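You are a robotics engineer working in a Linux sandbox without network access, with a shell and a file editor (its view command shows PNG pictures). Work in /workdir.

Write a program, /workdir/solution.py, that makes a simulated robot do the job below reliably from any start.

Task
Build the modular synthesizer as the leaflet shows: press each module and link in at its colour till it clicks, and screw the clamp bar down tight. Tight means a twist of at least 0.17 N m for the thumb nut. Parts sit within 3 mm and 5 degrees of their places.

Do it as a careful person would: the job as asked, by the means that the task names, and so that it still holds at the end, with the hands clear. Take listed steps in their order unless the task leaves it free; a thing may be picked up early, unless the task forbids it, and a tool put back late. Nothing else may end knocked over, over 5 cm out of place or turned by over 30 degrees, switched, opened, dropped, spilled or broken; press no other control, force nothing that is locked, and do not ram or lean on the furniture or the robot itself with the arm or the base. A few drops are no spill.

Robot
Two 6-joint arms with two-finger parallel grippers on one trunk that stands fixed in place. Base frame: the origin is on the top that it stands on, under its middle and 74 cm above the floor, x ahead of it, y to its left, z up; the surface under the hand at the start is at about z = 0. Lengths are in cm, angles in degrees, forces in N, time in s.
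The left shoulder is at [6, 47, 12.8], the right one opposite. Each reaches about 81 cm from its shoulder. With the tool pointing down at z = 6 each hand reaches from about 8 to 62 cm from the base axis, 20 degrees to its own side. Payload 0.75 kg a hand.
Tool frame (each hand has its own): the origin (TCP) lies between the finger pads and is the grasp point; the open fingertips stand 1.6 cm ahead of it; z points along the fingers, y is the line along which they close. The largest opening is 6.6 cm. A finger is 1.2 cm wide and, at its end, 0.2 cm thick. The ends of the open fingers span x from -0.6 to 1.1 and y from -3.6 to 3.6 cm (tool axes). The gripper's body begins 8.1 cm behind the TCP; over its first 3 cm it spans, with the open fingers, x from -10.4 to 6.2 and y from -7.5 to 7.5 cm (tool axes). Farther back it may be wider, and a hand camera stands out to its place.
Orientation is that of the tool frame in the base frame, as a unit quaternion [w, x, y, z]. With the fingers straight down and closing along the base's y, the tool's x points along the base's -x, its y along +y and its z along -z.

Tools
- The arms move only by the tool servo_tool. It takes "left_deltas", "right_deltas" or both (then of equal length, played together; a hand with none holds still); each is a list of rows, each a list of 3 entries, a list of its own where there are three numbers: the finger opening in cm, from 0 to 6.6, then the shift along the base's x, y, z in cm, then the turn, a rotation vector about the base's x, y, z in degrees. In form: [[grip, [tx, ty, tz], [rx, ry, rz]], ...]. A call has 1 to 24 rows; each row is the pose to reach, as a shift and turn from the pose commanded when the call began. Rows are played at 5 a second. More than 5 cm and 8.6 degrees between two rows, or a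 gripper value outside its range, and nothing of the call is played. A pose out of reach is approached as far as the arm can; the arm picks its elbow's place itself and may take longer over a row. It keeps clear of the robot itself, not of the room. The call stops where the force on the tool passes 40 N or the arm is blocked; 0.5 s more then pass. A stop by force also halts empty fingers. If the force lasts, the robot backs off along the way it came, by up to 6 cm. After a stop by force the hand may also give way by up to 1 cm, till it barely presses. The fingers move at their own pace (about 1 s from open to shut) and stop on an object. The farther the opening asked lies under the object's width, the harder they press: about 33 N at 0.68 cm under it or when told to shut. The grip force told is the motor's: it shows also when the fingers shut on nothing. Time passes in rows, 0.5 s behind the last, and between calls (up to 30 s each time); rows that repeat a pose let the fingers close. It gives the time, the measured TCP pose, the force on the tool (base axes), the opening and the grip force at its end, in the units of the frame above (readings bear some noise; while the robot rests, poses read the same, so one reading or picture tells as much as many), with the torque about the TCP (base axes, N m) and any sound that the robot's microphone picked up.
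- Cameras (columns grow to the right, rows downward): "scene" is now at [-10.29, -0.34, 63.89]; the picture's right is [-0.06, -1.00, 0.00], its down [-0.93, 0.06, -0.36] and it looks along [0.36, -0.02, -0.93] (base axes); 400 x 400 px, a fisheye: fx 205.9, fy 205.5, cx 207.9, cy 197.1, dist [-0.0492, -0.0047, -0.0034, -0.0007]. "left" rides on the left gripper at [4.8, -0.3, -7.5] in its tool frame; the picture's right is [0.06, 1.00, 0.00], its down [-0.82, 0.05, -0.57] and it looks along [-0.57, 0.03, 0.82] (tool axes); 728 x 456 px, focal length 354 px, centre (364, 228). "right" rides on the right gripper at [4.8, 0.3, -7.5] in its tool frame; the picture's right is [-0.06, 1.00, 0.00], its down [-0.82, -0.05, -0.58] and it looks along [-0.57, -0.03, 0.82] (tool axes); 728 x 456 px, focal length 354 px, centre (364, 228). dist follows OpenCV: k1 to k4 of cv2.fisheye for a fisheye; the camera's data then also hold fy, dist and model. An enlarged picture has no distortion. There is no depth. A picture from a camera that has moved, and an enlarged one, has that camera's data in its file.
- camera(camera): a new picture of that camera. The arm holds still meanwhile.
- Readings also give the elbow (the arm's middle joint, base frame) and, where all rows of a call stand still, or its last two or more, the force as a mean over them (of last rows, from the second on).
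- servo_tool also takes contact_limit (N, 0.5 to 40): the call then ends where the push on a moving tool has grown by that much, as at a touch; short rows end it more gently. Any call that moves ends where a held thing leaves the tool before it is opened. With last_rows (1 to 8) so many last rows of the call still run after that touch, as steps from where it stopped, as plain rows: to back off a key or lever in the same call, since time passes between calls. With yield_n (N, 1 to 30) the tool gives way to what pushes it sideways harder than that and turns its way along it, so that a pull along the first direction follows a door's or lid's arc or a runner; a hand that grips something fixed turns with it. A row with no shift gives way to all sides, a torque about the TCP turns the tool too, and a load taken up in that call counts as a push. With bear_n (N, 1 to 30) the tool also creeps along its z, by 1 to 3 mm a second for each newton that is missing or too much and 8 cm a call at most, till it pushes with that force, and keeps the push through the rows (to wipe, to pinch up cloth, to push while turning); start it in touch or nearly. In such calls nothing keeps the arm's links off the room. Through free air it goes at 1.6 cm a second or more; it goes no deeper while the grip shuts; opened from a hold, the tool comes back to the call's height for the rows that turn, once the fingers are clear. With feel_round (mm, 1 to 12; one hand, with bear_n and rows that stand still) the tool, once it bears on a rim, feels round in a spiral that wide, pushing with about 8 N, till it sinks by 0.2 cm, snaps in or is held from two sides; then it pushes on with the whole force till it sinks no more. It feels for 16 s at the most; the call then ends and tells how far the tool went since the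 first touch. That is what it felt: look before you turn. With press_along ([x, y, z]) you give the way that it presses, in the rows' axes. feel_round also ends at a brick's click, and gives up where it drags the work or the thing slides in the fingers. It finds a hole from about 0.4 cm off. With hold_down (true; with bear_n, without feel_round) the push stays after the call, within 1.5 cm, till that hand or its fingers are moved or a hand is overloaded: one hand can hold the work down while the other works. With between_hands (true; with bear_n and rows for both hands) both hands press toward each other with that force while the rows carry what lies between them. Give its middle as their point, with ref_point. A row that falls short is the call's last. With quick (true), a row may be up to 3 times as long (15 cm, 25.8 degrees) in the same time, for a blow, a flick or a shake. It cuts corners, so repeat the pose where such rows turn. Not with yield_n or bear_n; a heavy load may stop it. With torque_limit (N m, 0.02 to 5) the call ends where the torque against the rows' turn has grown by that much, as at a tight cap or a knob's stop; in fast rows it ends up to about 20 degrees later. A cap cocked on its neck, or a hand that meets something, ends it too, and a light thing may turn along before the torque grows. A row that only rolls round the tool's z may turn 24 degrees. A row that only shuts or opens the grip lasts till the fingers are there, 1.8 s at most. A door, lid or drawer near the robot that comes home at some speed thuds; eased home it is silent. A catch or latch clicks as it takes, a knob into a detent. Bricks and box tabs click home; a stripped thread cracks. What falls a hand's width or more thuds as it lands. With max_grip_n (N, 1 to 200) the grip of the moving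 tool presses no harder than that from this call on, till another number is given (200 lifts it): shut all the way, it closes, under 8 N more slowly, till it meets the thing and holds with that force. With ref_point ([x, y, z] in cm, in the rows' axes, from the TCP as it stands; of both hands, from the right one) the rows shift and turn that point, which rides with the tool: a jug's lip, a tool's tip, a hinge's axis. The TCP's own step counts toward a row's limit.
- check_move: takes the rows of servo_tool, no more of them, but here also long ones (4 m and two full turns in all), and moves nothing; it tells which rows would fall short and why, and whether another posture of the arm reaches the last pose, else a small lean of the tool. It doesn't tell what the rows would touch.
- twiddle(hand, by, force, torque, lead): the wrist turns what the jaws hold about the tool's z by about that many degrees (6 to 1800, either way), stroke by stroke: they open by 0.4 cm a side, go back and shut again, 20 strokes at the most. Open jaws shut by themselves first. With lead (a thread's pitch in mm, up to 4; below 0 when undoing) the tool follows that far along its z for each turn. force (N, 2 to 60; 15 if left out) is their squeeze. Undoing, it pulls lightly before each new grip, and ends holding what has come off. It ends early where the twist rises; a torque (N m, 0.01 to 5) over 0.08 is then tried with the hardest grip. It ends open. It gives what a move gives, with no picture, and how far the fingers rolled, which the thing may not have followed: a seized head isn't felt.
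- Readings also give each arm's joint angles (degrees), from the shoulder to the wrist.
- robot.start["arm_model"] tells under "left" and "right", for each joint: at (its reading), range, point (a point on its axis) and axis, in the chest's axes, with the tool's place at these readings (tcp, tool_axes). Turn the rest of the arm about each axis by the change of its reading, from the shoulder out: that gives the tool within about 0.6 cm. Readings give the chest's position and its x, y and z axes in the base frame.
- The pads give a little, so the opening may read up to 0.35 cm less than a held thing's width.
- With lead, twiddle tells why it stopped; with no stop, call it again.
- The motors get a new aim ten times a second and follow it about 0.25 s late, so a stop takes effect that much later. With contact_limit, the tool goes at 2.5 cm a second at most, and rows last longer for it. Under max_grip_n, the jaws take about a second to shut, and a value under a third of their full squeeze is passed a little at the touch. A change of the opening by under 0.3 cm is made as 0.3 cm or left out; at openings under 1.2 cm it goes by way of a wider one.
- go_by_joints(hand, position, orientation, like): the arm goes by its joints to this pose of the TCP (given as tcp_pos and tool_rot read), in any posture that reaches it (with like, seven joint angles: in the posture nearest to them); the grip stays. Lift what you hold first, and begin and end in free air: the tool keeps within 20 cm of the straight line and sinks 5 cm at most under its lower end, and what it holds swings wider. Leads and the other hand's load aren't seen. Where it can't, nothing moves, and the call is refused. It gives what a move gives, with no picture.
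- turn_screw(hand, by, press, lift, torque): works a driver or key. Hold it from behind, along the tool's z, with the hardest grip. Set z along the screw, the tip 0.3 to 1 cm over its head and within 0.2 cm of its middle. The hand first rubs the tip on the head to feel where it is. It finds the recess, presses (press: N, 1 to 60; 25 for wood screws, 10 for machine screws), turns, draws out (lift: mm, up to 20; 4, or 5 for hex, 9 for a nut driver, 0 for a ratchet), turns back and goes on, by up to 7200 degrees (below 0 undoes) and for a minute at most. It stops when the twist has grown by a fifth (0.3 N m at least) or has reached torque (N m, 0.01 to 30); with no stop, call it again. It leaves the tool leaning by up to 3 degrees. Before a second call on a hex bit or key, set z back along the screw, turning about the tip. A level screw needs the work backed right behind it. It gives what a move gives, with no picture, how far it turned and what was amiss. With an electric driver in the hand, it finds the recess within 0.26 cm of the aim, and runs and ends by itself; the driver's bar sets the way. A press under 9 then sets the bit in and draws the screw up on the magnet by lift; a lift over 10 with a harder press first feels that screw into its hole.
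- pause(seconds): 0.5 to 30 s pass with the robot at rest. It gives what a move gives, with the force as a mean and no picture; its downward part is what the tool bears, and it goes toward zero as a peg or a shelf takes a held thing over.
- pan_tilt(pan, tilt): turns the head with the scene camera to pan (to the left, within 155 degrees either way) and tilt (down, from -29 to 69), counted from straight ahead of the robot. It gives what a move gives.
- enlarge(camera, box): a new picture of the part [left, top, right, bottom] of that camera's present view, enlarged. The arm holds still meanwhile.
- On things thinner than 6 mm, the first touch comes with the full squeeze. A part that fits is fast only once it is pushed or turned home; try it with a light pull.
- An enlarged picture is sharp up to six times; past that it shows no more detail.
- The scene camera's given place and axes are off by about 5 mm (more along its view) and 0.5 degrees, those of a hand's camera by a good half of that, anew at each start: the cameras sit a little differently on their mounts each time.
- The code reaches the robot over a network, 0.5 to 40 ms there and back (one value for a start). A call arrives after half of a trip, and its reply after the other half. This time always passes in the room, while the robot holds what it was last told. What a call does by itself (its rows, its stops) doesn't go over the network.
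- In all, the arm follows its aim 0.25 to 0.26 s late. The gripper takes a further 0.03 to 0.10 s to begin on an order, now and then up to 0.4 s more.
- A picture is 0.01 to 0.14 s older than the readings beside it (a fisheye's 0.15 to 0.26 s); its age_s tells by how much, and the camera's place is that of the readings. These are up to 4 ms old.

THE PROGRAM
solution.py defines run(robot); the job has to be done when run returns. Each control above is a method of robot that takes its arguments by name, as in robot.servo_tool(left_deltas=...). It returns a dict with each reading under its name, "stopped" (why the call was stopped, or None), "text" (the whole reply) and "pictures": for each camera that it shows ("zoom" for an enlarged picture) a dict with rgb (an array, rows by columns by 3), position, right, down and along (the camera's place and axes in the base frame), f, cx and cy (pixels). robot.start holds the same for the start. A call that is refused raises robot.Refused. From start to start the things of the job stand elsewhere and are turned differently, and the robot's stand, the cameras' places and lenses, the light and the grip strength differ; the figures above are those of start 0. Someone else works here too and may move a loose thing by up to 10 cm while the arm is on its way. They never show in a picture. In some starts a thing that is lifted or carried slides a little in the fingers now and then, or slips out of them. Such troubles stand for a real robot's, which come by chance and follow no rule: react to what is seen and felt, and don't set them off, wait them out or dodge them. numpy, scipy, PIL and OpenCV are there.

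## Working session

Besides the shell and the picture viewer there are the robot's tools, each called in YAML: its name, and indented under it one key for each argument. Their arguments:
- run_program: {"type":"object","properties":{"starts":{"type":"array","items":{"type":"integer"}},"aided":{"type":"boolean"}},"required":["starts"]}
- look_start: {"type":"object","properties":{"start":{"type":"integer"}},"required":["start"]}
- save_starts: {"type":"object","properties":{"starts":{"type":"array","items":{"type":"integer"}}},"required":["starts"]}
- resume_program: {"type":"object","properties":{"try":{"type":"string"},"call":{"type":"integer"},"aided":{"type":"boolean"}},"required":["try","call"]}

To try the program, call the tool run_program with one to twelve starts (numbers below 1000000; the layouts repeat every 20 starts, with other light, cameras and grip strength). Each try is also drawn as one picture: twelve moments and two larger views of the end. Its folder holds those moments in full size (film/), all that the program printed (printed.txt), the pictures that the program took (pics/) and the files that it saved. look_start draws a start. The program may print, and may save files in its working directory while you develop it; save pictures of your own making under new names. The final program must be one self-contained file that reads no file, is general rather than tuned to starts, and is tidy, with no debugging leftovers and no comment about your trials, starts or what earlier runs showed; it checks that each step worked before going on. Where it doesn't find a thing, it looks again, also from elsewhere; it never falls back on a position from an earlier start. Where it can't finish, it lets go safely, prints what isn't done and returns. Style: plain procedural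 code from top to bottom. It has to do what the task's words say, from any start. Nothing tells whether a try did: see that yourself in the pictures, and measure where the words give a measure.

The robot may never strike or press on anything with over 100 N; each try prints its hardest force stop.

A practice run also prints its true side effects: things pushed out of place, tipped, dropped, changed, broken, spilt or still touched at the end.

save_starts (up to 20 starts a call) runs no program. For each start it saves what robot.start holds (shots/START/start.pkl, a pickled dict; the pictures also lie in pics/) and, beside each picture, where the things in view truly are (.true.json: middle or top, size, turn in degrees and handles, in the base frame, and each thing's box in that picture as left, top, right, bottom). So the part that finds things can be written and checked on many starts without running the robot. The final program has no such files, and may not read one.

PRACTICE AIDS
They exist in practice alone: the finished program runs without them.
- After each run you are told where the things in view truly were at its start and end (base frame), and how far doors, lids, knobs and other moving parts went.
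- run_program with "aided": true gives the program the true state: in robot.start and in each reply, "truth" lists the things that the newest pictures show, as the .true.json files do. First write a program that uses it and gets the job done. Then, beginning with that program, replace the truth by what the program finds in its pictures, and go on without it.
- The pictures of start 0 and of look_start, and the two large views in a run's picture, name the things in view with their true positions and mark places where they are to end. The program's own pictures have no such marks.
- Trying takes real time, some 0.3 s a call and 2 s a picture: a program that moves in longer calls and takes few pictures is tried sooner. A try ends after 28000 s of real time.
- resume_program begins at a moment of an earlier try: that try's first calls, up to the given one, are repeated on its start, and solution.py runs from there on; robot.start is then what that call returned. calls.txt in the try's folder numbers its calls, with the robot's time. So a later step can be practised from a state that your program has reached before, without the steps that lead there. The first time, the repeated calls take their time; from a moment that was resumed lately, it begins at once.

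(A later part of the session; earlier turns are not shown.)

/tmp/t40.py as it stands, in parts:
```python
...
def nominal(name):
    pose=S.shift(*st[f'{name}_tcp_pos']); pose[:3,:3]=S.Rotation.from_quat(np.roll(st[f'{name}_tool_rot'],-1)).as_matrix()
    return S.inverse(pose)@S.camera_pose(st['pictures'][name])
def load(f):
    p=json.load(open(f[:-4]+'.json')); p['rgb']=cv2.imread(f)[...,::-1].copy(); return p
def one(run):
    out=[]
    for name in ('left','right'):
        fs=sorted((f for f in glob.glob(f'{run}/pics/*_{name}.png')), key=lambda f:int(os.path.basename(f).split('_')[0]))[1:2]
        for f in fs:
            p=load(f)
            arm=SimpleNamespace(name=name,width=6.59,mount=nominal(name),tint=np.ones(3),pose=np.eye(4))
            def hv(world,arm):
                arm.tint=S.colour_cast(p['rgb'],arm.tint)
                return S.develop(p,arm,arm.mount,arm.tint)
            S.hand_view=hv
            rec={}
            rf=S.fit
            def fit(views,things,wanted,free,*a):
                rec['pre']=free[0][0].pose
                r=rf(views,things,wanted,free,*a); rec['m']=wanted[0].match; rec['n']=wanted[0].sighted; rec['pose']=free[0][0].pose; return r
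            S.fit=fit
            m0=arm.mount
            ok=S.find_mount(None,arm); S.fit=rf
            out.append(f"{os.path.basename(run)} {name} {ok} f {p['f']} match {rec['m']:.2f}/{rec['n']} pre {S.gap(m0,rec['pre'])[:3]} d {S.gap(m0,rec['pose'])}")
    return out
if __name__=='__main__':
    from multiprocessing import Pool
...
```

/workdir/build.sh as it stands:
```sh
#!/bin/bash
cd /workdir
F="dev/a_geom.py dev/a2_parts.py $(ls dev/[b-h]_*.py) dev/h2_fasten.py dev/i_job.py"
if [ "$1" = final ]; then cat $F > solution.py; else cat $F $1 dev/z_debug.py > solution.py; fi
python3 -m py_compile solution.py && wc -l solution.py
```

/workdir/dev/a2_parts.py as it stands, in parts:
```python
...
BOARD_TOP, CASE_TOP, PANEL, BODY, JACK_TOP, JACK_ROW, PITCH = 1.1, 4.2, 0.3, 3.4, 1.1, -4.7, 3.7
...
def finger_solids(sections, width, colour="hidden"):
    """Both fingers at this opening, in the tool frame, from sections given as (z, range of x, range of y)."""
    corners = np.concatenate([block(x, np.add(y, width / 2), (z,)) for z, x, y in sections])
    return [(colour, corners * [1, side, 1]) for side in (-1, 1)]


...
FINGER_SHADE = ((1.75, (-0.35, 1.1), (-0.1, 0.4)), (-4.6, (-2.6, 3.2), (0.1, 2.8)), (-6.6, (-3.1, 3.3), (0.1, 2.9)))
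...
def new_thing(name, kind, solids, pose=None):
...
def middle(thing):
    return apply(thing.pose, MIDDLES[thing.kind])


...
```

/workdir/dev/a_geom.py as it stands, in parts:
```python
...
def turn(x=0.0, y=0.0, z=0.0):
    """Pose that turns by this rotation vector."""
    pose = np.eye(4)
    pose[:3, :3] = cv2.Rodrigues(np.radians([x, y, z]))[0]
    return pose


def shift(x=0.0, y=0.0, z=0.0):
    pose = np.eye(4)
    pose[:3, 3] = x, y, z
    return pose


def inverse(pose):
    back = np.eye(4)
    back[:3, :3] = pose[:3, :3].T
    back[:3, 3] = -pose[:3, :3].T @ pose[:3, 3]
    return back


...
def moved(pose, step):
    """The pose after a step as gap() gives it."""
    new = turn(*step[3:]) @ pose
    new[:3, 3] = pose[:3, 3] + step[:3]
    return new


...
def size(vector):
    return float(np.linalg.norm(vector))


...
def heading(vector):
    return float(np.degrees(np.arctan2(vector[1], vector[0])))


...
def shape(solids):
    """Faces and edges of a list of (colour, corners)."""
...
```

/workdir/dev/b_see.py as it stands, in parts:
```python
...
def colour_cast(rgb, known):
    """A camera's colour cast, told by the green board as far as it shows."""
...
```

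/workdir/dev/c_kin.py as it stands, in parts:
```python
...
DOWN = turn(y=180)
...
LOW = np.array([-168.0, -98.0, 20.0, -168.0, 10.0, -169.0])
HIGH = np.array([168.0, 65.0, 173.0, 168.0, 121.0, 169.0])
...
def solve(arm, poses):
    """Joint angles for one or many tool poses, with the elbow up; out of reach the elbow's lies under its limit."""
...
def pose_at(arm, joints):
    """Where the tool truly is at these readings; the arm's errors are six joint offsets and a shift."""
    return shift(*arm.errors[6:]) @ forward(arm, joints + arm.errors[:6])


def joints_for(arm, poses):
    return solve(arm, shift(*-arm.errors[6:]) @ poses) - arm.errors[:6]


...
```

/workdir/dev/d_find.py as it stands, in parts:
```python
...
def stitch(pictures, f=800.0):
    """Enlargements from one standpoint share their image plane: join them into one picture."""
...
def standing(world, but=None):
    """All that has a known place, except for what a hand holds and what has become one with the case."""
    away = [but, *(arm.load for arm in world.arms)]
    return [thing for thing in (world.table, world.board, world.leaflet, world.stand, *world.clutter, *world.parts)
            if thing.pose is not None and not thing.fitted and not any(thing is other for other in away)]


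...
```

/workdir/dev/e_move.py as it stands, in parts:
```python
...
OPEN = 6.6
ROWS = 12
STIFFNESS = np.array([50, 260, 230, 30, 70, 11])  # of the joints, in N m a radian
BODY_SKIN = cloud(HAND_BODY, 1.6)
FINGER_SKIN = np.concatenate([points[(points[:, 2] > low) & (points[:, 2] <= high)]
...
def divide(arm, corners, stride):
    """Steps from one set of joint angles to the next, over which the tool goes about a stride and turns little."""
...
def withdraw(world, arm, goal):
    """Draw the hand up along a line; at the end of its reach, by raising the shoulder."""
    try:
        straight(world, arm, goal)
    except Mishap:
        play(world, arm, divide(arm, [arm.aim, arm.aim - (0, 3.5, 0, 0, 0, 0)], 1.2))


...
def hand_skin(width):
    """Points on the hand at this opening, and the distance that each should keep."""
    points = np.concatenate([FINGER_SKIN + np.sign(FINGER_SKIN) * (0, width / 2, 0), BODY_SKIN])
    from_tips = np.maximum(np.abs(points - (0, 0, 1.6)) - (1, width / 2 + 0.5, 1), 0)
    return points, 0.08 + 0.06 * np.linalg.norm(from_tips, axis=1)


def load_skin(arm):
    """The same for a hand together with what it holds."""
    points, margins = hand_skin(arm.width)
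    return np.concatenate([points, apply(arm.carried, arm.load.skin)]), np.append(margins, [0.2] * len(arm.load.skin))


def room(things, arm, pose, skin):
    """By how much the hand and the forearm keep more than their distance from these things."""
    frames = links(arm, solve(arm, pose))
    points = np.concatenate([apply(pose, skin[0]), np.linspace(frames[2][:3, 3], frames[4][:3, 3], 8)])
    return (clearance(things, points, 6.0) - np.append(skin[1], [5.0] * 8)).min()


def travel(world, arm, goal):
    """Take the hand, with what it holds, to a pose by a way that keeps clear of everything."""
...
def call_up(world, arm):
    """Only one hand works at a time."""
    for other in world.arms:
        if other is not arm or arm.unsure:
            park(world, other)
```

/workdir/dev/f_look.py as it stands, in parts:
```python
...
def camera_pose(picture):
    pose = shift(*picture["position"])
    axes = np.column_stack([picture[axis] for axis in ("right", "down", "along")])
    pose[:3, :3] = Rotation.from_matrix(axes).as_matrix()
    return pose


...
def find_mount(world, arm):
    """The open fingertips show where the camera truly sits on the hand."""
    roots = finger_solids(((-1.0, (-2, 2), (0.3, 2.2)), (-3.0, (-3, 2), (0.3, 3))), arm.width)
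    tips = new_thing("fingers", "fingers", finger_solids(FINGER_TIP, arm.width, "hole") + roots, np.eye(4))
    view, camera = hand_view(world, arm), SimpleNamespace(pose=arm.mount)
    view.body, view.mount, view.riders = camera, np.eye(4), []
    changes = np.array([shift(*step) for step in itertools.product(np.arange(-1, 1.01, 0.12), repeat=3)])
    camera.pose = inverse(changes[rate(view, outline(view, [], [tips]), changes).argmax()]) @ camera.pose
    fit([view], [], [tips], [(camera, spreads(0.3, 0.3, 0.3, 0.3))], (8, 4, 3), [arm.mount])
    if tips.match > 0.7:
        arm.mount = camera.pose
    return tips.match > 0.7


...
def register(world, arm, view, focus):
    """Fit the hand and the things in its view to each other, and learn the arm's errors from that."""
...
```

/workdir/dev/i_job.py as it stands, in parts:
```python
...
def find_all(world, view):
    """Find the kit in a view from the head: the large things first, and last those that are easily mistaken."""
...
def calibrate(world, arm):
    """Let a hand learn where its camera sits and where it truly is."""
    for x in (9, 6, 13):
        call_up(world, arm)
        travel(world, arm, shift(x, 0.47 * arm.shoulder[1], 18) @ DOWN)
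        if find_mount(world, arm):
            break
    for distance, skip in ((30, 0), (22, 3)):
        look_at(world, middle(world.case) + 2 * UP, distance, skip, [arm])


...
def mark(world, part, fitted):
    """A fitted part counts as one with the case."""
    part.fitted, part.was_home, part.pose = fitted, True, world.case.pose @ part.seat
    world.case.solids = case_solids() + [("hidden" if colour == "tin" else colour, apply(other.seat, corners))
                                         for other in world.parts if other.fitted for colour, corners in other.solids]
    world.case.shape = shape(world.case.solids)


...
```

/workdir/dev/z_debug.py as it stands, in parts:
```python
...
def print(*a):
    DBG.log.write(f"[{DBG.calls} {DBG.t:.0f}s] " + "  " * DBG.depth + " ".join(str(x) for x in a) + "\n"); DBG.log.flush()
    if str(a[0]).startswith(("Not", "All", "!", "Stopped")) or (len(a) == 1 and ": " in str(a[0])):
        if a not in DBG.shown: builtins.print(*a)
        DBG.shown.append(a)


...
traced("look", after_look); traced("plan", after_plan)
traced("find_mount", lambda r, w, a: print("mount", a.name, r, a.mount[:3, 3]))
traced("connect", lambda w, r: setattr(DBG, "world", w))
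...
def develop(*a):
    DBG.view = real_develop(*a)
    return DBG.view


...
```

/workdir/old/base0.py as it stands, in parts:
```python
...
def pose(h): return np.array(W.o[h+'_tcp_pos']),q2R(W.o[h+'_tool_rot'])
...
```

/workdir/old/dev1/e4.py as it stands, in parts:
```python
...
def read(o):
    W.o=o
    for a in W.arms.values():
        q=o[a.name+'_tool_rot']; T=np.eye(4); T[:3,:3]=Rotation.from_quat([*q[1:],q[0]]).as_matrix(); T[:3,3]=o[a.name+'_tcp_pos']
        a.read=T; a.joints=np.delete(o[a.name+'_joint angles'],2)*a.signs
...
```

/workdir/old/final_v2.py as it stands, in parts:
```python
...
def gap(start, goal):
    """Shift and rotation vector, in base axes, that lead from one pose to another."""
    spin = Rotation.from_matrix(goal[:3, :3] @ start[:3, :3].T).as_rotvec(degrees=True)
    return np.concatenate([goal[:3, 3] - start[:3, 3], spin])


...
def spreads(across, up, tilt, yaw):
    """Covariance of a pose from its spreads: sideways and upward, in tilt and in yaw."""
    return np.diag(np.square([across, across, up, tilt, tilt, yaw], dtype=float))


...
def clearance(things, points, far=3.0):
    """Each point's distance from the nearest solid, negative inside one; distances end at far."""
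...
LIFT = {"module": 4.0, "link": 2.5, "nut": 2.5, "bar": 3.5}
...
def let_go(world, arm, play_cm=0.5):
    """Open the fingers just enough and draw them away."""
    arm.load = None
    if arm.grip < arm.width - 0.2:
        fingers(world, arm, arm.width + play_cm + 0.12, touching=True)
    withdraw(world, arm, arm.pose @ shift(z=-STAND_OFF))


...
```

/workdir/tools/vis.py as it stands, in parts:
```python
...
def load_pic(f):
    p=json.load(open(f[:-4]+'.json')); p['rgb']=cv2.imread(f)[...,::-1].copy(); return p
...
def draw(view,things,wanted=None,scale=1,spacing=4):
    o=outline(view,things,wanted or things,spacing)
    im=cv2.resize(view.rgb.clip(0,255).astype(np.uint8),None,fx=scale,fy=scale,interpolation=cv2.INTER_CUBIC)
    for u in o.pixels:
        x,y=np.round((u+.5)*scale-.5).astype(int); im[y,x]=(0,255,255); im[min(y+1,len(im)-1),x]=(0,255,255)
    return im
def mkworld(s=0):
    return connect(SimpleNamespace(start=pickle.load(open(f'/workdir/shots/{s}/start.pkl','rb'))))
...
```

```bash
cd /workdir; grep -n -A22 "^def clearance" dev/a_geom.py; cat tools/vis.py; grep -n "clearance(" dev/*.py | grep -v "def "; grep -n "room(" dev/*.py | grep -v "def "
```

```text
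137:def clearance(things, points, far=3.0):
138-    """Each point's distance from the nearest solid, negative inside one; distances end at far."""
139-    distances = np.full(len(points), far)
140-    for thing in things:
141-        form, local = thing.shape, (points - thing.pose[:3, 3]) @ thing.pose[:3, :3]
142-        near = np.flatnonzero(((local > form.low - far) & (local < form.high + far)).all(1))
143-        if len(near):
144-            over = form.planes[:, :3] @ local[near].T + form.planes[:, 3:]
145-            distances[near] = np.minimum(distances[near], np.maximum.reduceat(over, form.firsts).min(0))
146-    return distances
147-
148-
149-def cast(things, origin, rays):
150-    """For each unit ray: the distance to the nearest solid, its thing's index and its own."""
151-    depth = np.full(len(rays), np.inf)
152-    hit_thing, hit_solid = np.full(len(rays), -1), np.full(len(rays), -1)
153-    for index, thing in enumerate(things):
154-        start, ways = apply(inverse(thing.pose), origin), rays @ thing.pose[:3, :3]
155-        to_middle = thing.shape.middles - start
156-        near = (to_middle ** 2).sum(1) - (ways @ to_middle.T) ** 2 < thing.shape.radii ** 2
157-        for solid in np.flatnonzero(near.any(0)):
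158-            chosen, faces = np.flatnonzero(near[:, solid]), thing.shape.faces[solid]
159-            slope = ways[chosen] @ faces[:, :3].T
import os; os.environ['OMP_NUM_THREADS']='1'; os.environ['OPENBLAS_NUM_THREADS']='1'
import pickle,sys,json,time,copy,glob
sys.path.insert(0,'/workdir/tools')
from mont import mont
for f in ['/workdir/dev/a_geom.py','/workdir/dev/a2_parts.py']+sorted(glob.glob('/workdir/dev/[b-y]*_*.py')): exec(open(f).read())
np.set_printoptions(precision=2,suppress=True,linewidth=160)
def cam_pose(p): return camera_pose(p)
def read_pose(o,h):
    q=o[h+'_tool_rot']; T=np.eye(4); T[:3,:3]=Rotation.from_quat([*q[1:],q[0]]).as_matrix(); T[:3,3]=o[h+'_tcp_pos']; return T
def load_pic(f):
    p=json.load(open(f[:-4]+'.json')); p['rgb']=cv2.imread(f)[...,::-1].copy(); return p
def mkview(p,body=None,mount=np.eye(4),tint=np.ones(3)):
    return develop(p,body or SimpleNamespace(pose=cam_pose(p)),mount,tint)
def draw(view,things,wanted=None,scale=1,spacing=4):
    o=outline(view,things,wanted or things,spacing)
    im=cv2.resize(view.rgb.clip(0,255).astype(np.uint8),None,fx=scale,fy=scale,interpolation=cv2.INTER_CUBIC)
    for u in o.pixels:
        x,y=np.round((u+.5)*scale-.5).astype(int); im[y,x]=(0,255,255); im[min(y+1,len(im)-1),x]=(0,255,255)
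    return im
def mkworld(s=0):
    return connect(SimpleNamespace(start=pickle.load(open(f'/workdir/shots/{s}/start.pkl','rb'))))
def truth_of(L,name):
    key={'case':'synthesizer case','board':'board','leaflet':'leaflet'}.get(name,'nut' if 'nut' in name else name.split()[0]+(' shorting' if 'link' in name else ' '))
    return list({tuple(t['centre']):t for l in L for t in (l.get('truth') or []) if key in t['name']}.values())
from crop import raw
def state(run,call,pic=True):
    """world and view as they were after the look at this call"""
    w=mkworld(int(run.split('start')[1])%20); f=open(f'/workdir/runs/{run}/states.pkl','rb')
    while True:
        s=pickle.load(f)
        if s['call']>=call: break
    w.board.pose,w.leaflet.pose=s['board'],s['leaflet']; w.clutter=[new_thing('heap','heap',c,np.eye(4)) for c in s['clutter']]
    for a,e,j in zip(w.arms,s['errors'],s['joints']): a.errors=e; a.joints=a.aim=j; a.pose=pose_at(a,j)
    arm=w.arms[s['arm']=='right']; arm.mount,arm.width,arm.tint=s['mount'],s['width'],s['tint']
    for p in w.parts:
        p.pose,fitted=s['parts'][p.name]
        if fitted: mark(w,p,True)
        if p.name==s['load']: arm.load=p; arm.carried=inverse(arm.pose)@p.pose
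    v=develop(load_pic(raw(run,s['call'])),arm,arm.mount,arm.tint); v.riders=[(shape(finger_solids(FINGER_SHADE,arm.width)),np.eye(4))]
    return w,arm,v
dev/d_find.py:80:        spare = min(clearance(ground, body + slide * way).min(), clearance(others, body + slide * way).min() + 0.35)
dev/d_find.py:86:        slide = slides[np.argmax([clearance(others, skin + step * way).min() > -0.08 for step in slides])]
dev/e_move.py:176:    return (clearance(things, points, 6.0) - np.append(skin[1], [5.0] * 8)).min()
dev/f_look.py:203:    spots = spots[(clearance(standing(world), spots) > 0.4) & hidden_spots(world, world.head.pose[:3, 3], spots)]
dev/g_plan.py:58:    space = clearance(others[1:], spots + (0, 0, 1.2), 9.0)
dev/g_plan.py:74:            below = clearance([world.table, world.board], corners + spot)
dev/g_plan.py:75:            if np.ptp(below) < 0.05 and clearance(others[1:], skin + spot).min() > 1.2:
dev/h_handle.py:88:        if (np.ptp(floors) == 0 and points[:, 0].min() > 4 and clearance(things[2:], points, 5.0).min() > space
dev/h_handle.py:89:                and clearance(things[:2], points).min() > -0.1 and room(things, arm, shift(z=0.4) @ tool, skin) > 0
dev/e_move.py:185:    ends = [room(things, arm, pose_at(arm, joints), skin) for joints in (start, end)]
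dev/e_move.py:193:        rooms = np.array([room(things, arm, pose_at(arm, joints), skin) for joints in path])
dev/f_look.py:139:                and room(things, arm, poses[index], skin) > 0.8):
dev/g_plan.py:106:        if all(room(things, arm, pose, skin) > 0 for pose in (tool, tool @ shift(z=-STAND_OFF), shift(z=2) @ tool)):
dev/g_plan.py:107:            body = room(things, arm, tool, [column[-len(BODY_SKIN):] for column in skin])
dev/g_plan.py:108:            cost = 0.8 * max(0.0, 1 - body) + 4 * max(0.0, 0.8 - room([world.stand], arm, tool, skin))
dev/g_plan.py:186:            spare = min(room(things, arm, step, (points, margins / 3)) for step in steps)
dev/h2_fasten.py:24:        spare = room(standing(world, part), arm, tool, hand_skin(0))
dev/h2_fasten.py:53:    clear = [room(things, arm, tool @ turn(z=roll - now), skin) > 0 for roll in angles]
dev/h_handle.py:49:    grasp = shift(z=max(0.0, -room([world.table, world.board], arm, grasp, hand_skin(arm.width)))) @ grasp
dev/h_handle.py:89:                and clearance(things[:2], points).min() > -0.1 and room(things, arm, shift(z=0.4) @ tool, skin) > 0
dev/h_handle.py:112:        if room(standing(world), arm, tool(0.3), hand_skin(arm.width)) < -0.2:
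dev/i_job.py:98:        if arm.load and room(standing(world), arm, arm.pose, load_skin(arm)) < 1.0:
dev/i_job.py:100:        elif not arm.load and room(standing(world), arm, arm.pose, hand_skin(arm.width)) < 1.0:
```

```bash
cd /workdir; cat > /tmp/t42.py <<'E'
exec(open('/tmp/t30.py').read())
w=mkworld(5); arm=w.arms[0]
w.board.pose=shift(30.8,-7.1,0)@turn(z=-90); w.case.pose=shift(33.4,-7,BOARD_TOP+4.2)@turn(z=-90); w.leaflet.pose=shift(54.6,-6.5,0)@turn(z=-90)
for q in w.parts[1:8]: mark(w,q,True)
m0=arm.mount
arm.mount=moved(m0,np.array([-0.17,0.08,-0.29,0,0,0]))
link=w.parts[8]
for f in ('1337','1341','1343','1349','1361','1364','1372'):
    p=load_pic(f'/workdir/runs/036_start145/pics/{f}_left.png')
    arm.joints=arm.aim=solve(arm,camera_pose(p)@inverse(m0)); arm.pose=pose_at(arm,arm.joints); arm.width=arm.grip=2.9
    v=develop(p,arm,arm.mount,arm.tint); v.riders=[(shape(finger_solids(FINGER_SHADE,arm.width)),np.eye(4))]
    register(w,arm,v,None); print(f,w.case.sighted,round(w.case.match,2),arm.errors,arm.pose[:3,3])
link.pose=w.case.pose@shift(z=0.2)@link.seat
tool=arm.pose@shift(z=-3); arm.aim=joints_for(arm,tool)
goal=shift(24,1.22*47,30)@DOWN; end=joints_for(arm,goal); start=arm.aim; skin=hand_skin(3.4)
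things=standing(w)
ends=[room(things,arm,pose_at(arm,j),skin) for j in (start,end)]; print(start,ends)
for up, tuck in ((0, 0), (8, 0), (16, 6), (14, 22), (28, 14), (36, 36), (52, 50)):
    lift = np.array([0, -up, tuck, 0, 0, 0])
    corners = [start, np.clip(start + lift, LOW, HIGH), np.clip(end + lift, LOW, HIGH), end] if up else [start, end]
    path = divide(arm, corners, 3.0); ramp = 0.5 * np.arange(len(path))
    due = np.minimum(np.minimum(ends[0] + ramp, ends[1] + ramp[::-1]), 2.5)
    rooms = np.array([room(things, arm, pose_at(arm, joints), skin) for joints in path])
    print(up,tuck,round((rooms-due).min(),2),rooms[:6],{t.name:float(round(min(room([t],arm,pose_at(arm,j),skin) for j in path),1)) for t in standing(w)})
E
python3 /tmp/t42.py
```

```text
1337 439 0.65 [ 0.85 -0.15 -0.07 -0.85  1.16 -1.12 -0.07  0.27  0.05] [ 28.05 -11.02  13.66]
1341 690 0.61 [ 0.83 -0.14 -0.11 -0.67  1.48 -1.35  0.05  0.12  0.03] [ 27.58 -10.88  11.  ]
1343 702 0.6 [ 0.83 -0.14 -0.12 -0.63  1.53 -1.39  0.05  0.1   0.03] [ 27.47 -10.95   9.72]
1349 735 0.59 [ 0.79 -0.13 -0.13 -0.56  1.53 -1.46  0.08  0.11  0.01] [ 27.59 -10.87   9.5 ]
1361 791 0.61 [ 0.77 -0.09 -0.12 -0.5   1.55 -1.49  0.08  0.12  0.  ] [ 27.39 -10.99   9.27]
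1364 748 0.62 [ 0.78 -0.1  -0.12 -0.51  1.49 -1.51  0.08  0.13  0.  ] [ 27.54 -10.76   9.47]
1372 713 0.6 [ 0.72 -0.15 -0.15 -0.21  1.52 -1.53  0.07  0.13  0.01] [ 27.59 -10.77   8.62]
[-89.17  55.76  43.77  60.99  82.14 -94.98] [np.float64(1.0), np.float64(1.0)]
0 0 -1.5 [0.77 1.   1.   1.   1.   1.  ] {'table': 1.0, 'board': 1.0, 'leaflet': 1.0, 'stand': 1.0, 'case': 1.0, 'blue link': 0.8}
8 0 -1.5 [1. 1. 1. 1. 1. 1.] {'table': 1.0, 'board': 1.0, 'leaflet': 1.0, 'stand': 1.0, 'case': 1.0, 'blue link': 1.0}
16 6 -1.5 [1. 1. 1. 1. 1. 1.] {'table': 1.0, 'board': 1.0, 'leaflet': 1.0, 'stand': 1.0, 'case': 1.0, 'blue link': 1.0}
14 22 -1.5 [1. 1. 1. 1. 1. 1.] {'table': 1.0, 'board': 1.0, 'leaflet': 1.0, 'stand': 1.0, 'case': 1.0, 'blue link': 1.0}
28 14 -1.5 [1. 1. 1. 1. 1. 1.] {'table': 1.0, 'board': 1.0, 'leaflet': 1.0, 'stand': 1.0, 'case': 1.0, 'blue link': 1.0}
36 36 -1.71 [1. 1. 1. 1. 1. 1.] {'table': 1.0, 'board': 1.0, 'leaflet': 1.0, 'stand': 0.8, 'case': 1.0, 'blue link': 1.0}
52 50 -8.11 [1. 1. 1. 1. 1. 1.] {'table': 1.0, 'board': 1.0, 'leaflet': 1.0, 'stand': -5.6, 'case': 1.0, 'blue link': 1.0}
```

```bash
cd /workdir; ls runs/036_start145/pics | grep png | sort -n | head -14 | tr '\n' ' '; cat > /tmp/t43.py <<'E'
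src=open('/tmp/t42.py').read().split('\n')
exec(open('/tmp/t30.py').read())
w=mkworld(5); arm=w.arms[0]
fs=sorted(glob.glob('/workdir/runs/036_start145/pics/*_zoom.png'),key=lambda f:int(os.path.basename(f).split('_')[0]))[:6]
w.head.pose=camera_pose(load_pic(fs[0]))
sc=sorted(glob.glob('/workdir/runs/036_start145/pics/00*_scene.png'))[-1]; w.head.lens=load_pic(sc); w.head.pose=camera_pose(w.head.lens)
pic=stitch([load_pic(f) for f in fs]); w.head.tint=colour_cast(pic['rgb'],w.head.tint)
v=develop(pic,w.head,np.eye(4),w.head.tint); find_all(w,v)
print('board',w.board.pose[:3,3],'leaflet',w.leaflet.pose[:3,3],heading(w.leaflet.pose[:3,0]),w.leaflet.shape.low,w.leaflet.shape.high)
for c in w.clutter: print('heap',c.shape.low,c.shape.high)
for p in w.parts: print(p.name,p.pose is not None and middle(p))
cv2.imwrite('/workdir/view/a.png',draw(v,standing(w),standing(w)[1:])[...,::-1])
w.case.pose=shift(33.4,-7,BOARD_TOP+4.2)@turn(z=-90)
exec('\n'.join(src[3:]))
E
python3 /tmp/t43.py
```

```text
000_left.png 000_right.png 000_scene.png 005_scene.png 014_zoom.png 015_zoom.png 016_zoom.png 017_zoom.png 018_zoom.png 019_zoom.png 023_left.png 027_left.png 031_left.png 039_right.png board [30.08 -7.53  0.  ] leaflet [53.13 -7.39  0.  ] -90.26656174904305 [-21.    -9.65   0.  ] [21.    9.65 26.5 ]
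heap [19.6 26.6  0. ] [42.6 50.4  9. ]
case [32.65 -7.58  3.31]
orange module [ 35.12 -35.52   2.93]
purple module [33.47 11.45  2.96]
white module [33.81 18.03  4.08]
pink module [ 33.61 -24.67   4.05]
clamp bar [ 20.   -28.1    2.36]
left thumb nut [ 14.6  -26.72   0.93]
right thumb nut [18.74 -4.48  2.02]
blue link [20.82 23.26  1.68]
yellow link [8.04 6.28 0.76]
red link [23.55 12.73  1.67]
1337 440 0.67 [ 0.84 -0.14 -0.06 -0.82  1.14 -1.13 -0.07  0.28  0.05] [ 28.04 -11.02  13.65]
1341 693 0.6 [ 0.64 -0.15 -0.07 -0.65  1.07 -1.11  0.02  0.38  0.04] [ 27.35 -10.83  11.  ]
1343 712 0.6 [ 0.59 -0.16 -0.07 -0.62  1.04 -1.09  0.01  0.4   0.04] [ 27.18 -10.9    9.72]
1349 734 0.6 [ 0.51 -0.15 -0.08 -0.54  1.   -1.17  0.03  0.43  0.03] [ 27.25 -10.82   9.51]
1361 789 0.6 [ 0.47 -0.12 -0.06 -0.48  1.   -1.2   0.03  0.45  0.02] [ 27.02 -10.95   9.27]
1364 755 0.61 [ 0.46 -0.12 -0.06 -0.47  0.95 -1.2   0.03  0.46  0.02] [ 27.17 -10.72   9.47]
1372 712 0.61 [ 0.41 -0.17 -0.09 -0.18  0.95 -1.23  0.01  0.47  0.03] [ 27.19 -10.73   8.62]
[-89.17  55.66  43.96  61.    82.09 -95.06] [np.float64(1.0), np.float64(1.0)]
0 0 -1.5 [0.78 1.   1.   1.   1.   1.  ] {'table': 1.0, 'board': 1.0, 'leaflet': 1.0, 'stand': 1.0, 'heap': 1.0, 'case': 1.0, 'blue link': 0.8, 'yellow link': 1.0, 'red link': 1.0}
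8 0 -1.5 [1. 1. 1. 1. 1. 1.] {'table': 1.0, 'board': 1.0, 'leaflet': 1.0, 'stand': 1.0, 'heap': 1.0, 'case': 1.0, 'blue link': 1.0, 'yellow link': 1.0, 'red link': 1.0}
16 6 -1.5 [1. 1. 1. 1. 1. 1.] {'table': 1.0, 'board': 1.0, 'leaflet': 1.0, 'stand': 1.0, 'heap': 1.0, 'case': 1.0, 'blue link': 1.0, 'yellow link': 1.0, 'red link': 1.0}
14 22 -1.5 [1. 1. 1. 1. 1. 1.] {'table': 1.0, 'board': 1.0, 'leaflet': 1.0, 'stand': 1.0, 'heap': 1.0, 'case': 1.0, 'blue link': 1.0, 'yellow link': 1.0, 'red link': 1.0}
28 14 -1.5 [1. 1. 1. 1. 1. 1.] {'table': 1.0, 'board': 1.0, 'leaflet': 1.0, 'stand': 1.0, 'heap': 1.0, 'case': 1.0, 'blue link': 1.0, 'yellow link': 1.0, 'red link': 1.0}
36 36 -1.77 [1. 1. 1. 1. 1. 1.] {'table': 1.0, 'board': 1.0, 'leaflet': 1.0, 'stand': 0.7, 'heap': 1.0, 'case': 1.0, 'blue link': 1.0, 'yellow link': 1.0, 'red link': 1.0}
52 50 -8.19 [1. 1. 1. 1. 1. 1.] {'table': 1.0, 'board': 1.0, 'leaflet': 1.0, 'stand': -5.7, 'heap': 1.0, 'case': 1.0, 'blue link': 1.0, 'yellow link': 1.0, 'red link': 1.0}
```

```bash
cd /workdir; cat >> /tmp/t43.py <<'E'
def verdict(start,cap):
    ends=[room(things,arm,pose_at(arm,j),skin) for j in (start,end)]; best=(-np.inf,None)
    for up, tuck in ((0, 0), (8, 0), (16, 6), (14, 22), (28, 14), (36, 36), (52, 50)):
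        lift = np.array([0, -up, tuck, 0, 0, 0])
        corners = [start, np.clip(start + lift, LOW, HIGH), np.clip(end + lift, LOW, HIGH), end] if up else [start, end]
        path = divide(arm, corners, 3.0); ramp = 0.5 * np.arange(len(path))
        due = np.minimum(np.minimum(ends[0] + ramp, ends[1] + ramp[::-1]), cap)
        rooms = np.array([room(things, arm, pose_at(arm, joints), skin) for joints in path])
        best = max(best, ((rooms - due).min(), up, rooms.min()), key=lambda entry: entry[0])
        if best[0]>-0.1: break
    return f"start {ends[0]:.2f} up {best[1]} min {best[2]:.2f} "+('FAIL' if best[2] < min(*ends, 0) - 0.3 else 'ok')
for dx,dy,dz in itertools.product((0,0.4),(-0.4,0,0.4),(0,-0.5,-1.0)):
    s=joints_for(arm,shift(dx,dy,dz)@tool); print(dx,dy,dz,'old',verdict(s,2.5),'| new',verdict(s,1.0))
E
python3 /tmp/t43.py | tail -18
```

```text
0 -0.4 0 old start 1.00 up 0 min 0.79 ok | new start 1.00 up 8 min 1.00 ok
0 -0.4 -0.5 old start 1.00 up 0 min 0.30 ok | new start 1.00 up 8 min 1.00 ok
0 -0.4 -1.0 old start 1.00 up 0 min -0.18 ok | new start 1.00 up 8 min 1.00 ok
0 0 0 old start 1.00 up 0 min 0.78 ok | new start 1.00 up 8 min 1.00 ok
0 0 -0.5 old start 1.00 up 0 min 0.30 ok | new start 1.00 up 8 min 1.00 ok
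0 0 -1.0 old start 1.00 up 0 min -0.17 ok | new start 1.00 up 8 min 1.00 ok
0 0.4 0 old start 1.00 up 0 min 0.79 ok | new start 1.00 up 8 min 1.00 ok
0 0.4 -0.5 old start 1.00 up 0 min 0.29 ok | new start 1.00 up 8 min 1.00 ok
0 0.4 -1.0 old start 1.00 up 0 min -0.16 ok | new start 1.00 up 8 min 1.00 ok
0.4 -0.4 0 old start 1.00 up 0 min 0.79 ok | new start 1.00 up 8 min 1.00 ok
0.4 -0.4 -0.5 old start 1.00 up 0 min 0.30 ok | new start 1.00 up 8 min 1.00 ok
0.4 -0.4 -1.0 old start 1.00 up 0 min -0.18 ok | new start 1.00 up 8 min 1.00 ok
0.4 0 0 old start 1.00 up 0 min 0.78 ok | new start 1.00 up 8 min 1.00 ok
0.4 0 -0.5 old start 1.00 up 0 min 0.30 ok | new start 1.00 up 8 min 1.00 ok
0.4 0 -1.0 old start 1.00 up 0 min -0.19 ok | new start 1.00 up 8 min 1.00 ok
0.4 0.4 0 old start 1.00 up 0 min 0.79 ok | new start 1.00 up 8 min 1.00 ok
0.4 0.4 -0.5 old start 1.00 up 0 min 0.29 ok | new start 1.00 up 8 min 1.00 ok
0.4 0.4 -1.0 old start 1.00 up 0 min -0.19 ok | new start 1.00 up 8 min 1.00 ok
```

```bash
cd /workdir; python3 - <<'E'
import re
def sub(f,a,b):
    s=open(f).read(); assert s.count(a)==1,(f,a,s.count(a)); open(f,'w').write(s.replace(a,b))
sub('dev/e_move.py','''    """By how much the hand and the forearm keep more than their distance from these things."""''',
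 '''    """By how much, up to AMPLE, the hand and the forearm keep more than their distance from these things."""''')
sub('dev/e_move.py','clearance(things, points, 6.0) - np.append','clearance(things, points, 5.0 + AMPLE) - np.append')
sub('dev/e_move.py','ROWS = 12\n','ROWS = 12\nAMPLE = 1.0  # room to spare that counts as free air\n')
sub('dev/e_move.py','ends[1] + ramp[::-1]), 2.5)','ends[1] + ramp[::-1]), AMPLE)')
sub('dev/i_job.py','''        if arm.load and room(standing(world), arm, arm.pose, load_skin(arm)) < 1.0:
            withdraw(world, arm, shift(z=LIFT[arm.load.kind]) @ arm.pose)
        elif not arm.load and room(standing(world), arm, arm.pose, hand_skin(arm.width)) < 1.0:
            let_go(world, arm)
''','''        if not arm.load and room(standing(world), arm, arm.pose, hand_skin(arm.width)) < AMPLE:
            let_go(world, arm)
        if arm.pose[2, 3] < 16:
            withdraw(world, arm, shift(z=LIFT[arm.load.kind] if arm.load else 2.0) @ arm.pose)
''')
sub('dev/f_look.py','''    """The open fingertips show where the camera truly sits on the hand."""''',
 '''    """How well the open fingertips match a picture, and where they show the camera to sit on the hand."""''')
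sub('dev/f_look.py','''    changes = np.array([shift(*step) for step in itertools.product(np.arange(-1, 1.01, 0.12), repeat=3)])
''','''    steps = itertools.product(*(np.arange(-span, span + 0.01, 0.12) for span in (1.2, 1.2, 2.16)))
    changes = np.array([shift(*arm.mount[:3, :3] @ step) for step in steps])
''')
sub('dev/f_look.py','''spreads(0.3, 0.3, 0.3, 0.3))], (8, 4, 3), [arm.mount])
    if tips.match > 0.7:
        arm.mount = camera.pose
    return tips.match > 0.7
''','''spreads(0.5, 0.5, 0.3, 0.3))], (8, 4, 3), [arm.mount])
    return tips.match, camera.pose
''')
sub('dev/i_job.py','''    for x in (9, 6, 13):
        call_up(world, arm)
        travel(world, arm, shift(x, 0.47 * arm.shoulder[1], 18) @ DOWN)
        if find_mount(world, arm):
            break
''','''    mounts = []
    for x in (9, 6, 13):
        call_up(world, arm)
        travel(world, arm, shift(x, 0.47 * arm.shoulder[1], 18) @ DOWN)
        mounts.append(find_mount(world, arm))
        if mounts[-1][0] > 0.7:
            break
    match, arm.mount = max(mounts, key=lambda entry: entry[0])
''')
sub('dev/i_job.py','match, arm.mount = max(mounts, key=lambda entry: entry[0])','arm.mount = max(mounts, key=lambda entry: entry[0])[1]')
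sub('dev/z_debug.py','print("mount", a.name, r, a.mount[:3, 3])','print("mount", a.name, round(r[0], 2), gap(a.mount, r[1]))')
E
./build.sh final
cat > /tmp/t44.py <<'E'
src=open('/tmp/t40.py').read()
exec(src[:src.index('def one')])
spec=importlib.util.spec_from_file_location('O','/workdir/old/final_v2.py'); O=importlib.util.module_from_spec(spec); spec.loader.exec_module(O)
def one(run):
    out=[]
    for name in ('left','right'):
        fs=sorted((f for f in glob.glob(f'{run}/pics/*_{name}.png')), key=lambda f:int(os.path.basename(f).split('_')[0]))[1:4]
        for k,f in enumerate(fs):
            p=load(f)
            arm=SimpleNamespace(name=name,width=6.59,mount=nominal(name),tint=np.ones(3),pose=np.eye(4)); m0=arm.mount
            def hv(world,arm):
                arm.tint=S.colour_cast(p['rgb'],arm.tint)
                return S.develop(p,arm,arm.mount,arm.tint)
            S.hand_view=O.hand_view=hv
            m,pose=S.find_mount(None,arm); ok=O.find_mount(None,arm)
            d=S.gap(arm.mount,pose)[:3]
            out.append((f"{os.path.basename(run)} {name} #{k} match {m:.2f} d {S.gap(m0,pose)} old {ok} diff {d}", m, ok, np.linalg.norm(d)))
            if m>0.7 and ok: break
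    return out
if __name__=='__main__':
    from multiprocessing import Pool
    n=0; ds=[]
    with Pool(2) as P:
        for o in P.imap(one, sys.argv[1:]):
            for line,m,ok,d in o:
                n+=1
                if ok: ds.append(d)
                if m<0.7 or not ok or d>0.06 or '#0' not in line: print(line)
    print(n,np.percentile(ds,[50,90,100]))
E
time python3 /tmp/t44.py $(ls -d runs/02[5-9]_* runs/03*_* )
```

```text
1954 solution.py
036_start138 right #0 match 0.93 d [-0.42  0.2   1.27  0.05  0.01  0.16] old False diff [-0.42  0.2   1.27]
036_start138 right #1 match 0.94 d [-0.41  0.2   1.27  0.08 -0.01  0.15] old False diff [-0.41  0.2   1.27]
036_start138 right #2 match 0.64 d [-0.41  0.19  1.28  0.07  0.02  0.  ] old False diff [-0.41  0.19  1.28]
036_start149 left #0 match 0.82 d [-0.14  0.31 -0.45 -0.   -0.06 -0.07] old False diff [-0.14  0.31 -0.45]
036_start149 left #1 match 0.89 d [-0.14  0.31 -0.45 -0.01 -0.08 -0.09] old True diff [-0.    0.01 -0.01]
139 [0.01 0.01 0.02]
real	0m19.312s
user	0m34.454s
sys	0m2.640s
```

```bash
cd /workdir; cat > /tmp/t45.py <<'E'
exec(open('/tmp/t30.py').read())
import collections
def states(run):
    f=open(f'/workdir/runs/{run}/states.pkl','rb'); out=[]
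    try:
        while True: out.append(pickle.load(f))
    except EOFError: return out
def verdict(things,arm,start,end,skin):
    ends=[room(things,arm,pose_at(arm,j),skin) for j in (start,end)]; res=[]; cache={}
    for cap in (2.5,1.0):
        best=(-np.inf,None)
        for up, tuck in ((0, 0), (8, 0), (16, 6), (14, 22), (28, 14), (36, 36), (52, 50)):
            if up not in cache:
                lift = np.array([0, -up, tuck, 0, 0, 0])
                corners = [start, np.clip(start + lift, LOW, HIGH), np.clip(end + lift, LOW, HIGH), end] if up else [start, end]
                cache[up]=np.array([room(things, arm, pose_at(arm, joints), skin) for joints in divide(arm, corners, 3.0)])
            rooms=cache[up]; ramp = 0.5 * np.arange(len(rooms))
            due = np.minimum(np.minimum(ends[0] + ramp, ends[1] + ramp[::-1]), cap)
            best = max(best, ((rooms - due).min(), up, rooms.min()), key=lambda entry: entry[0])
            if best[0]>-0.1 or (cap==2.5 and best[0]>=-1.5 and len(rooms)>8): break
        res.append((best[1],round(float(best[2]),2),bool(best[2] < min(*ends, 0) - 0.3)))
    return ends,res
def one(run):
    S=states(run); out=[]; w=mkworld(int(run.split('start')[1])%20)
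    for s,t in zip(S,S[1:]):
        k=int(s['arm']=='right')
        far=s['arm']!=t['arm'] or size(s['pose'][:3,3]-t['pose'][:3,3])>4.5
        if not far: continue
        w.board.pose,w.leaflet.pose=s['board'],s['leaflet']; w.clutter=[new_thing('heap','heap',c,np.eye(4)) for c in s['clutter']]
        for a,e,j in zip(w.arms,s['errors'],s['joints']): a.errors=e; a.joints=a.aim=j; a.pose=pose_at(a,j); a.load=None
        arm=w.arms[k]; arm.width=s['width']
        for p in w.parts:
            p.pose,fitted=s['parts'][p.name]
            if fitted and not p.fitted: mark(w,p,True)
            if p.name==s['load']: arm.load=p; arm.carried=inverse(arm.pose)@p.pose
        if s['load']!=t['load'] and s['load'] is None: continue
        start=arm.joints; skin=load_skin(arm) if arm.load else hand_skin(arm.width)
        if s['load'] and t['load']!=s['load']:
            start=joints_for(arm,arm.pose@shift(z=-3)); arm.load=None; skin=hand_skin(arm.width+0.5)
        end=t['joints'][k] if s['arm']==t['arm'] else joints_for(arm,shift(24,1.22*arm.shoulder[1],30)@DOWN)
        ends,res=verdict(standing(w),arm,start,end,skin); out.append((run,s['call'],np.round(ends,2),res))
    return out
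if __name__=='__main__':
    from multiprocessing import Pool
    C=collections.Counter()
    with Pool(2) as P:
        for o in P.imap(one,sys.argv[1:]):
            for run,c,ends,(a,b) in o:
                C['n']+=1; C['oldfail']+=a[2]; C['newfail']+=b[2]; C[f'old{a[0]}']+=1; C[f'new{b[0]}']+=1
                C['old<0.3']+=a[1]<min(*ends,0.3)-0.01; C['new<0.3']+=b[1]<min(*ends,0.3)-0.01
                if a[2] or b[2] or b[1]<a[1]-0.15: print(run,c,ends,a,b)
    print(sorted(C.items()))
E
time python3 /tmp/t45.py $(cd runs; ls -d 033_* 035_*)
```

```text
[('n', 970), ('new0', 648), ('new16', 9), ('new28', 1), ('new8', 312), ('new<0.3', np.int64(1)), ('newfail', 0), ('old0', 675), ('old16', 13), ('old28', 1), ('old8', 281), ('old<0.3', np.int64(4)), ('oldfail', 0)]
real	0m29.023s
user	0m54.858s
sys	0m0.487s
```

```bash
cd /workdir; ./build.sh final; awk 'length>120' solution.py | wc -l; cp solution.py old/final_v3.py
```

```text
1954 solution.py
0
```

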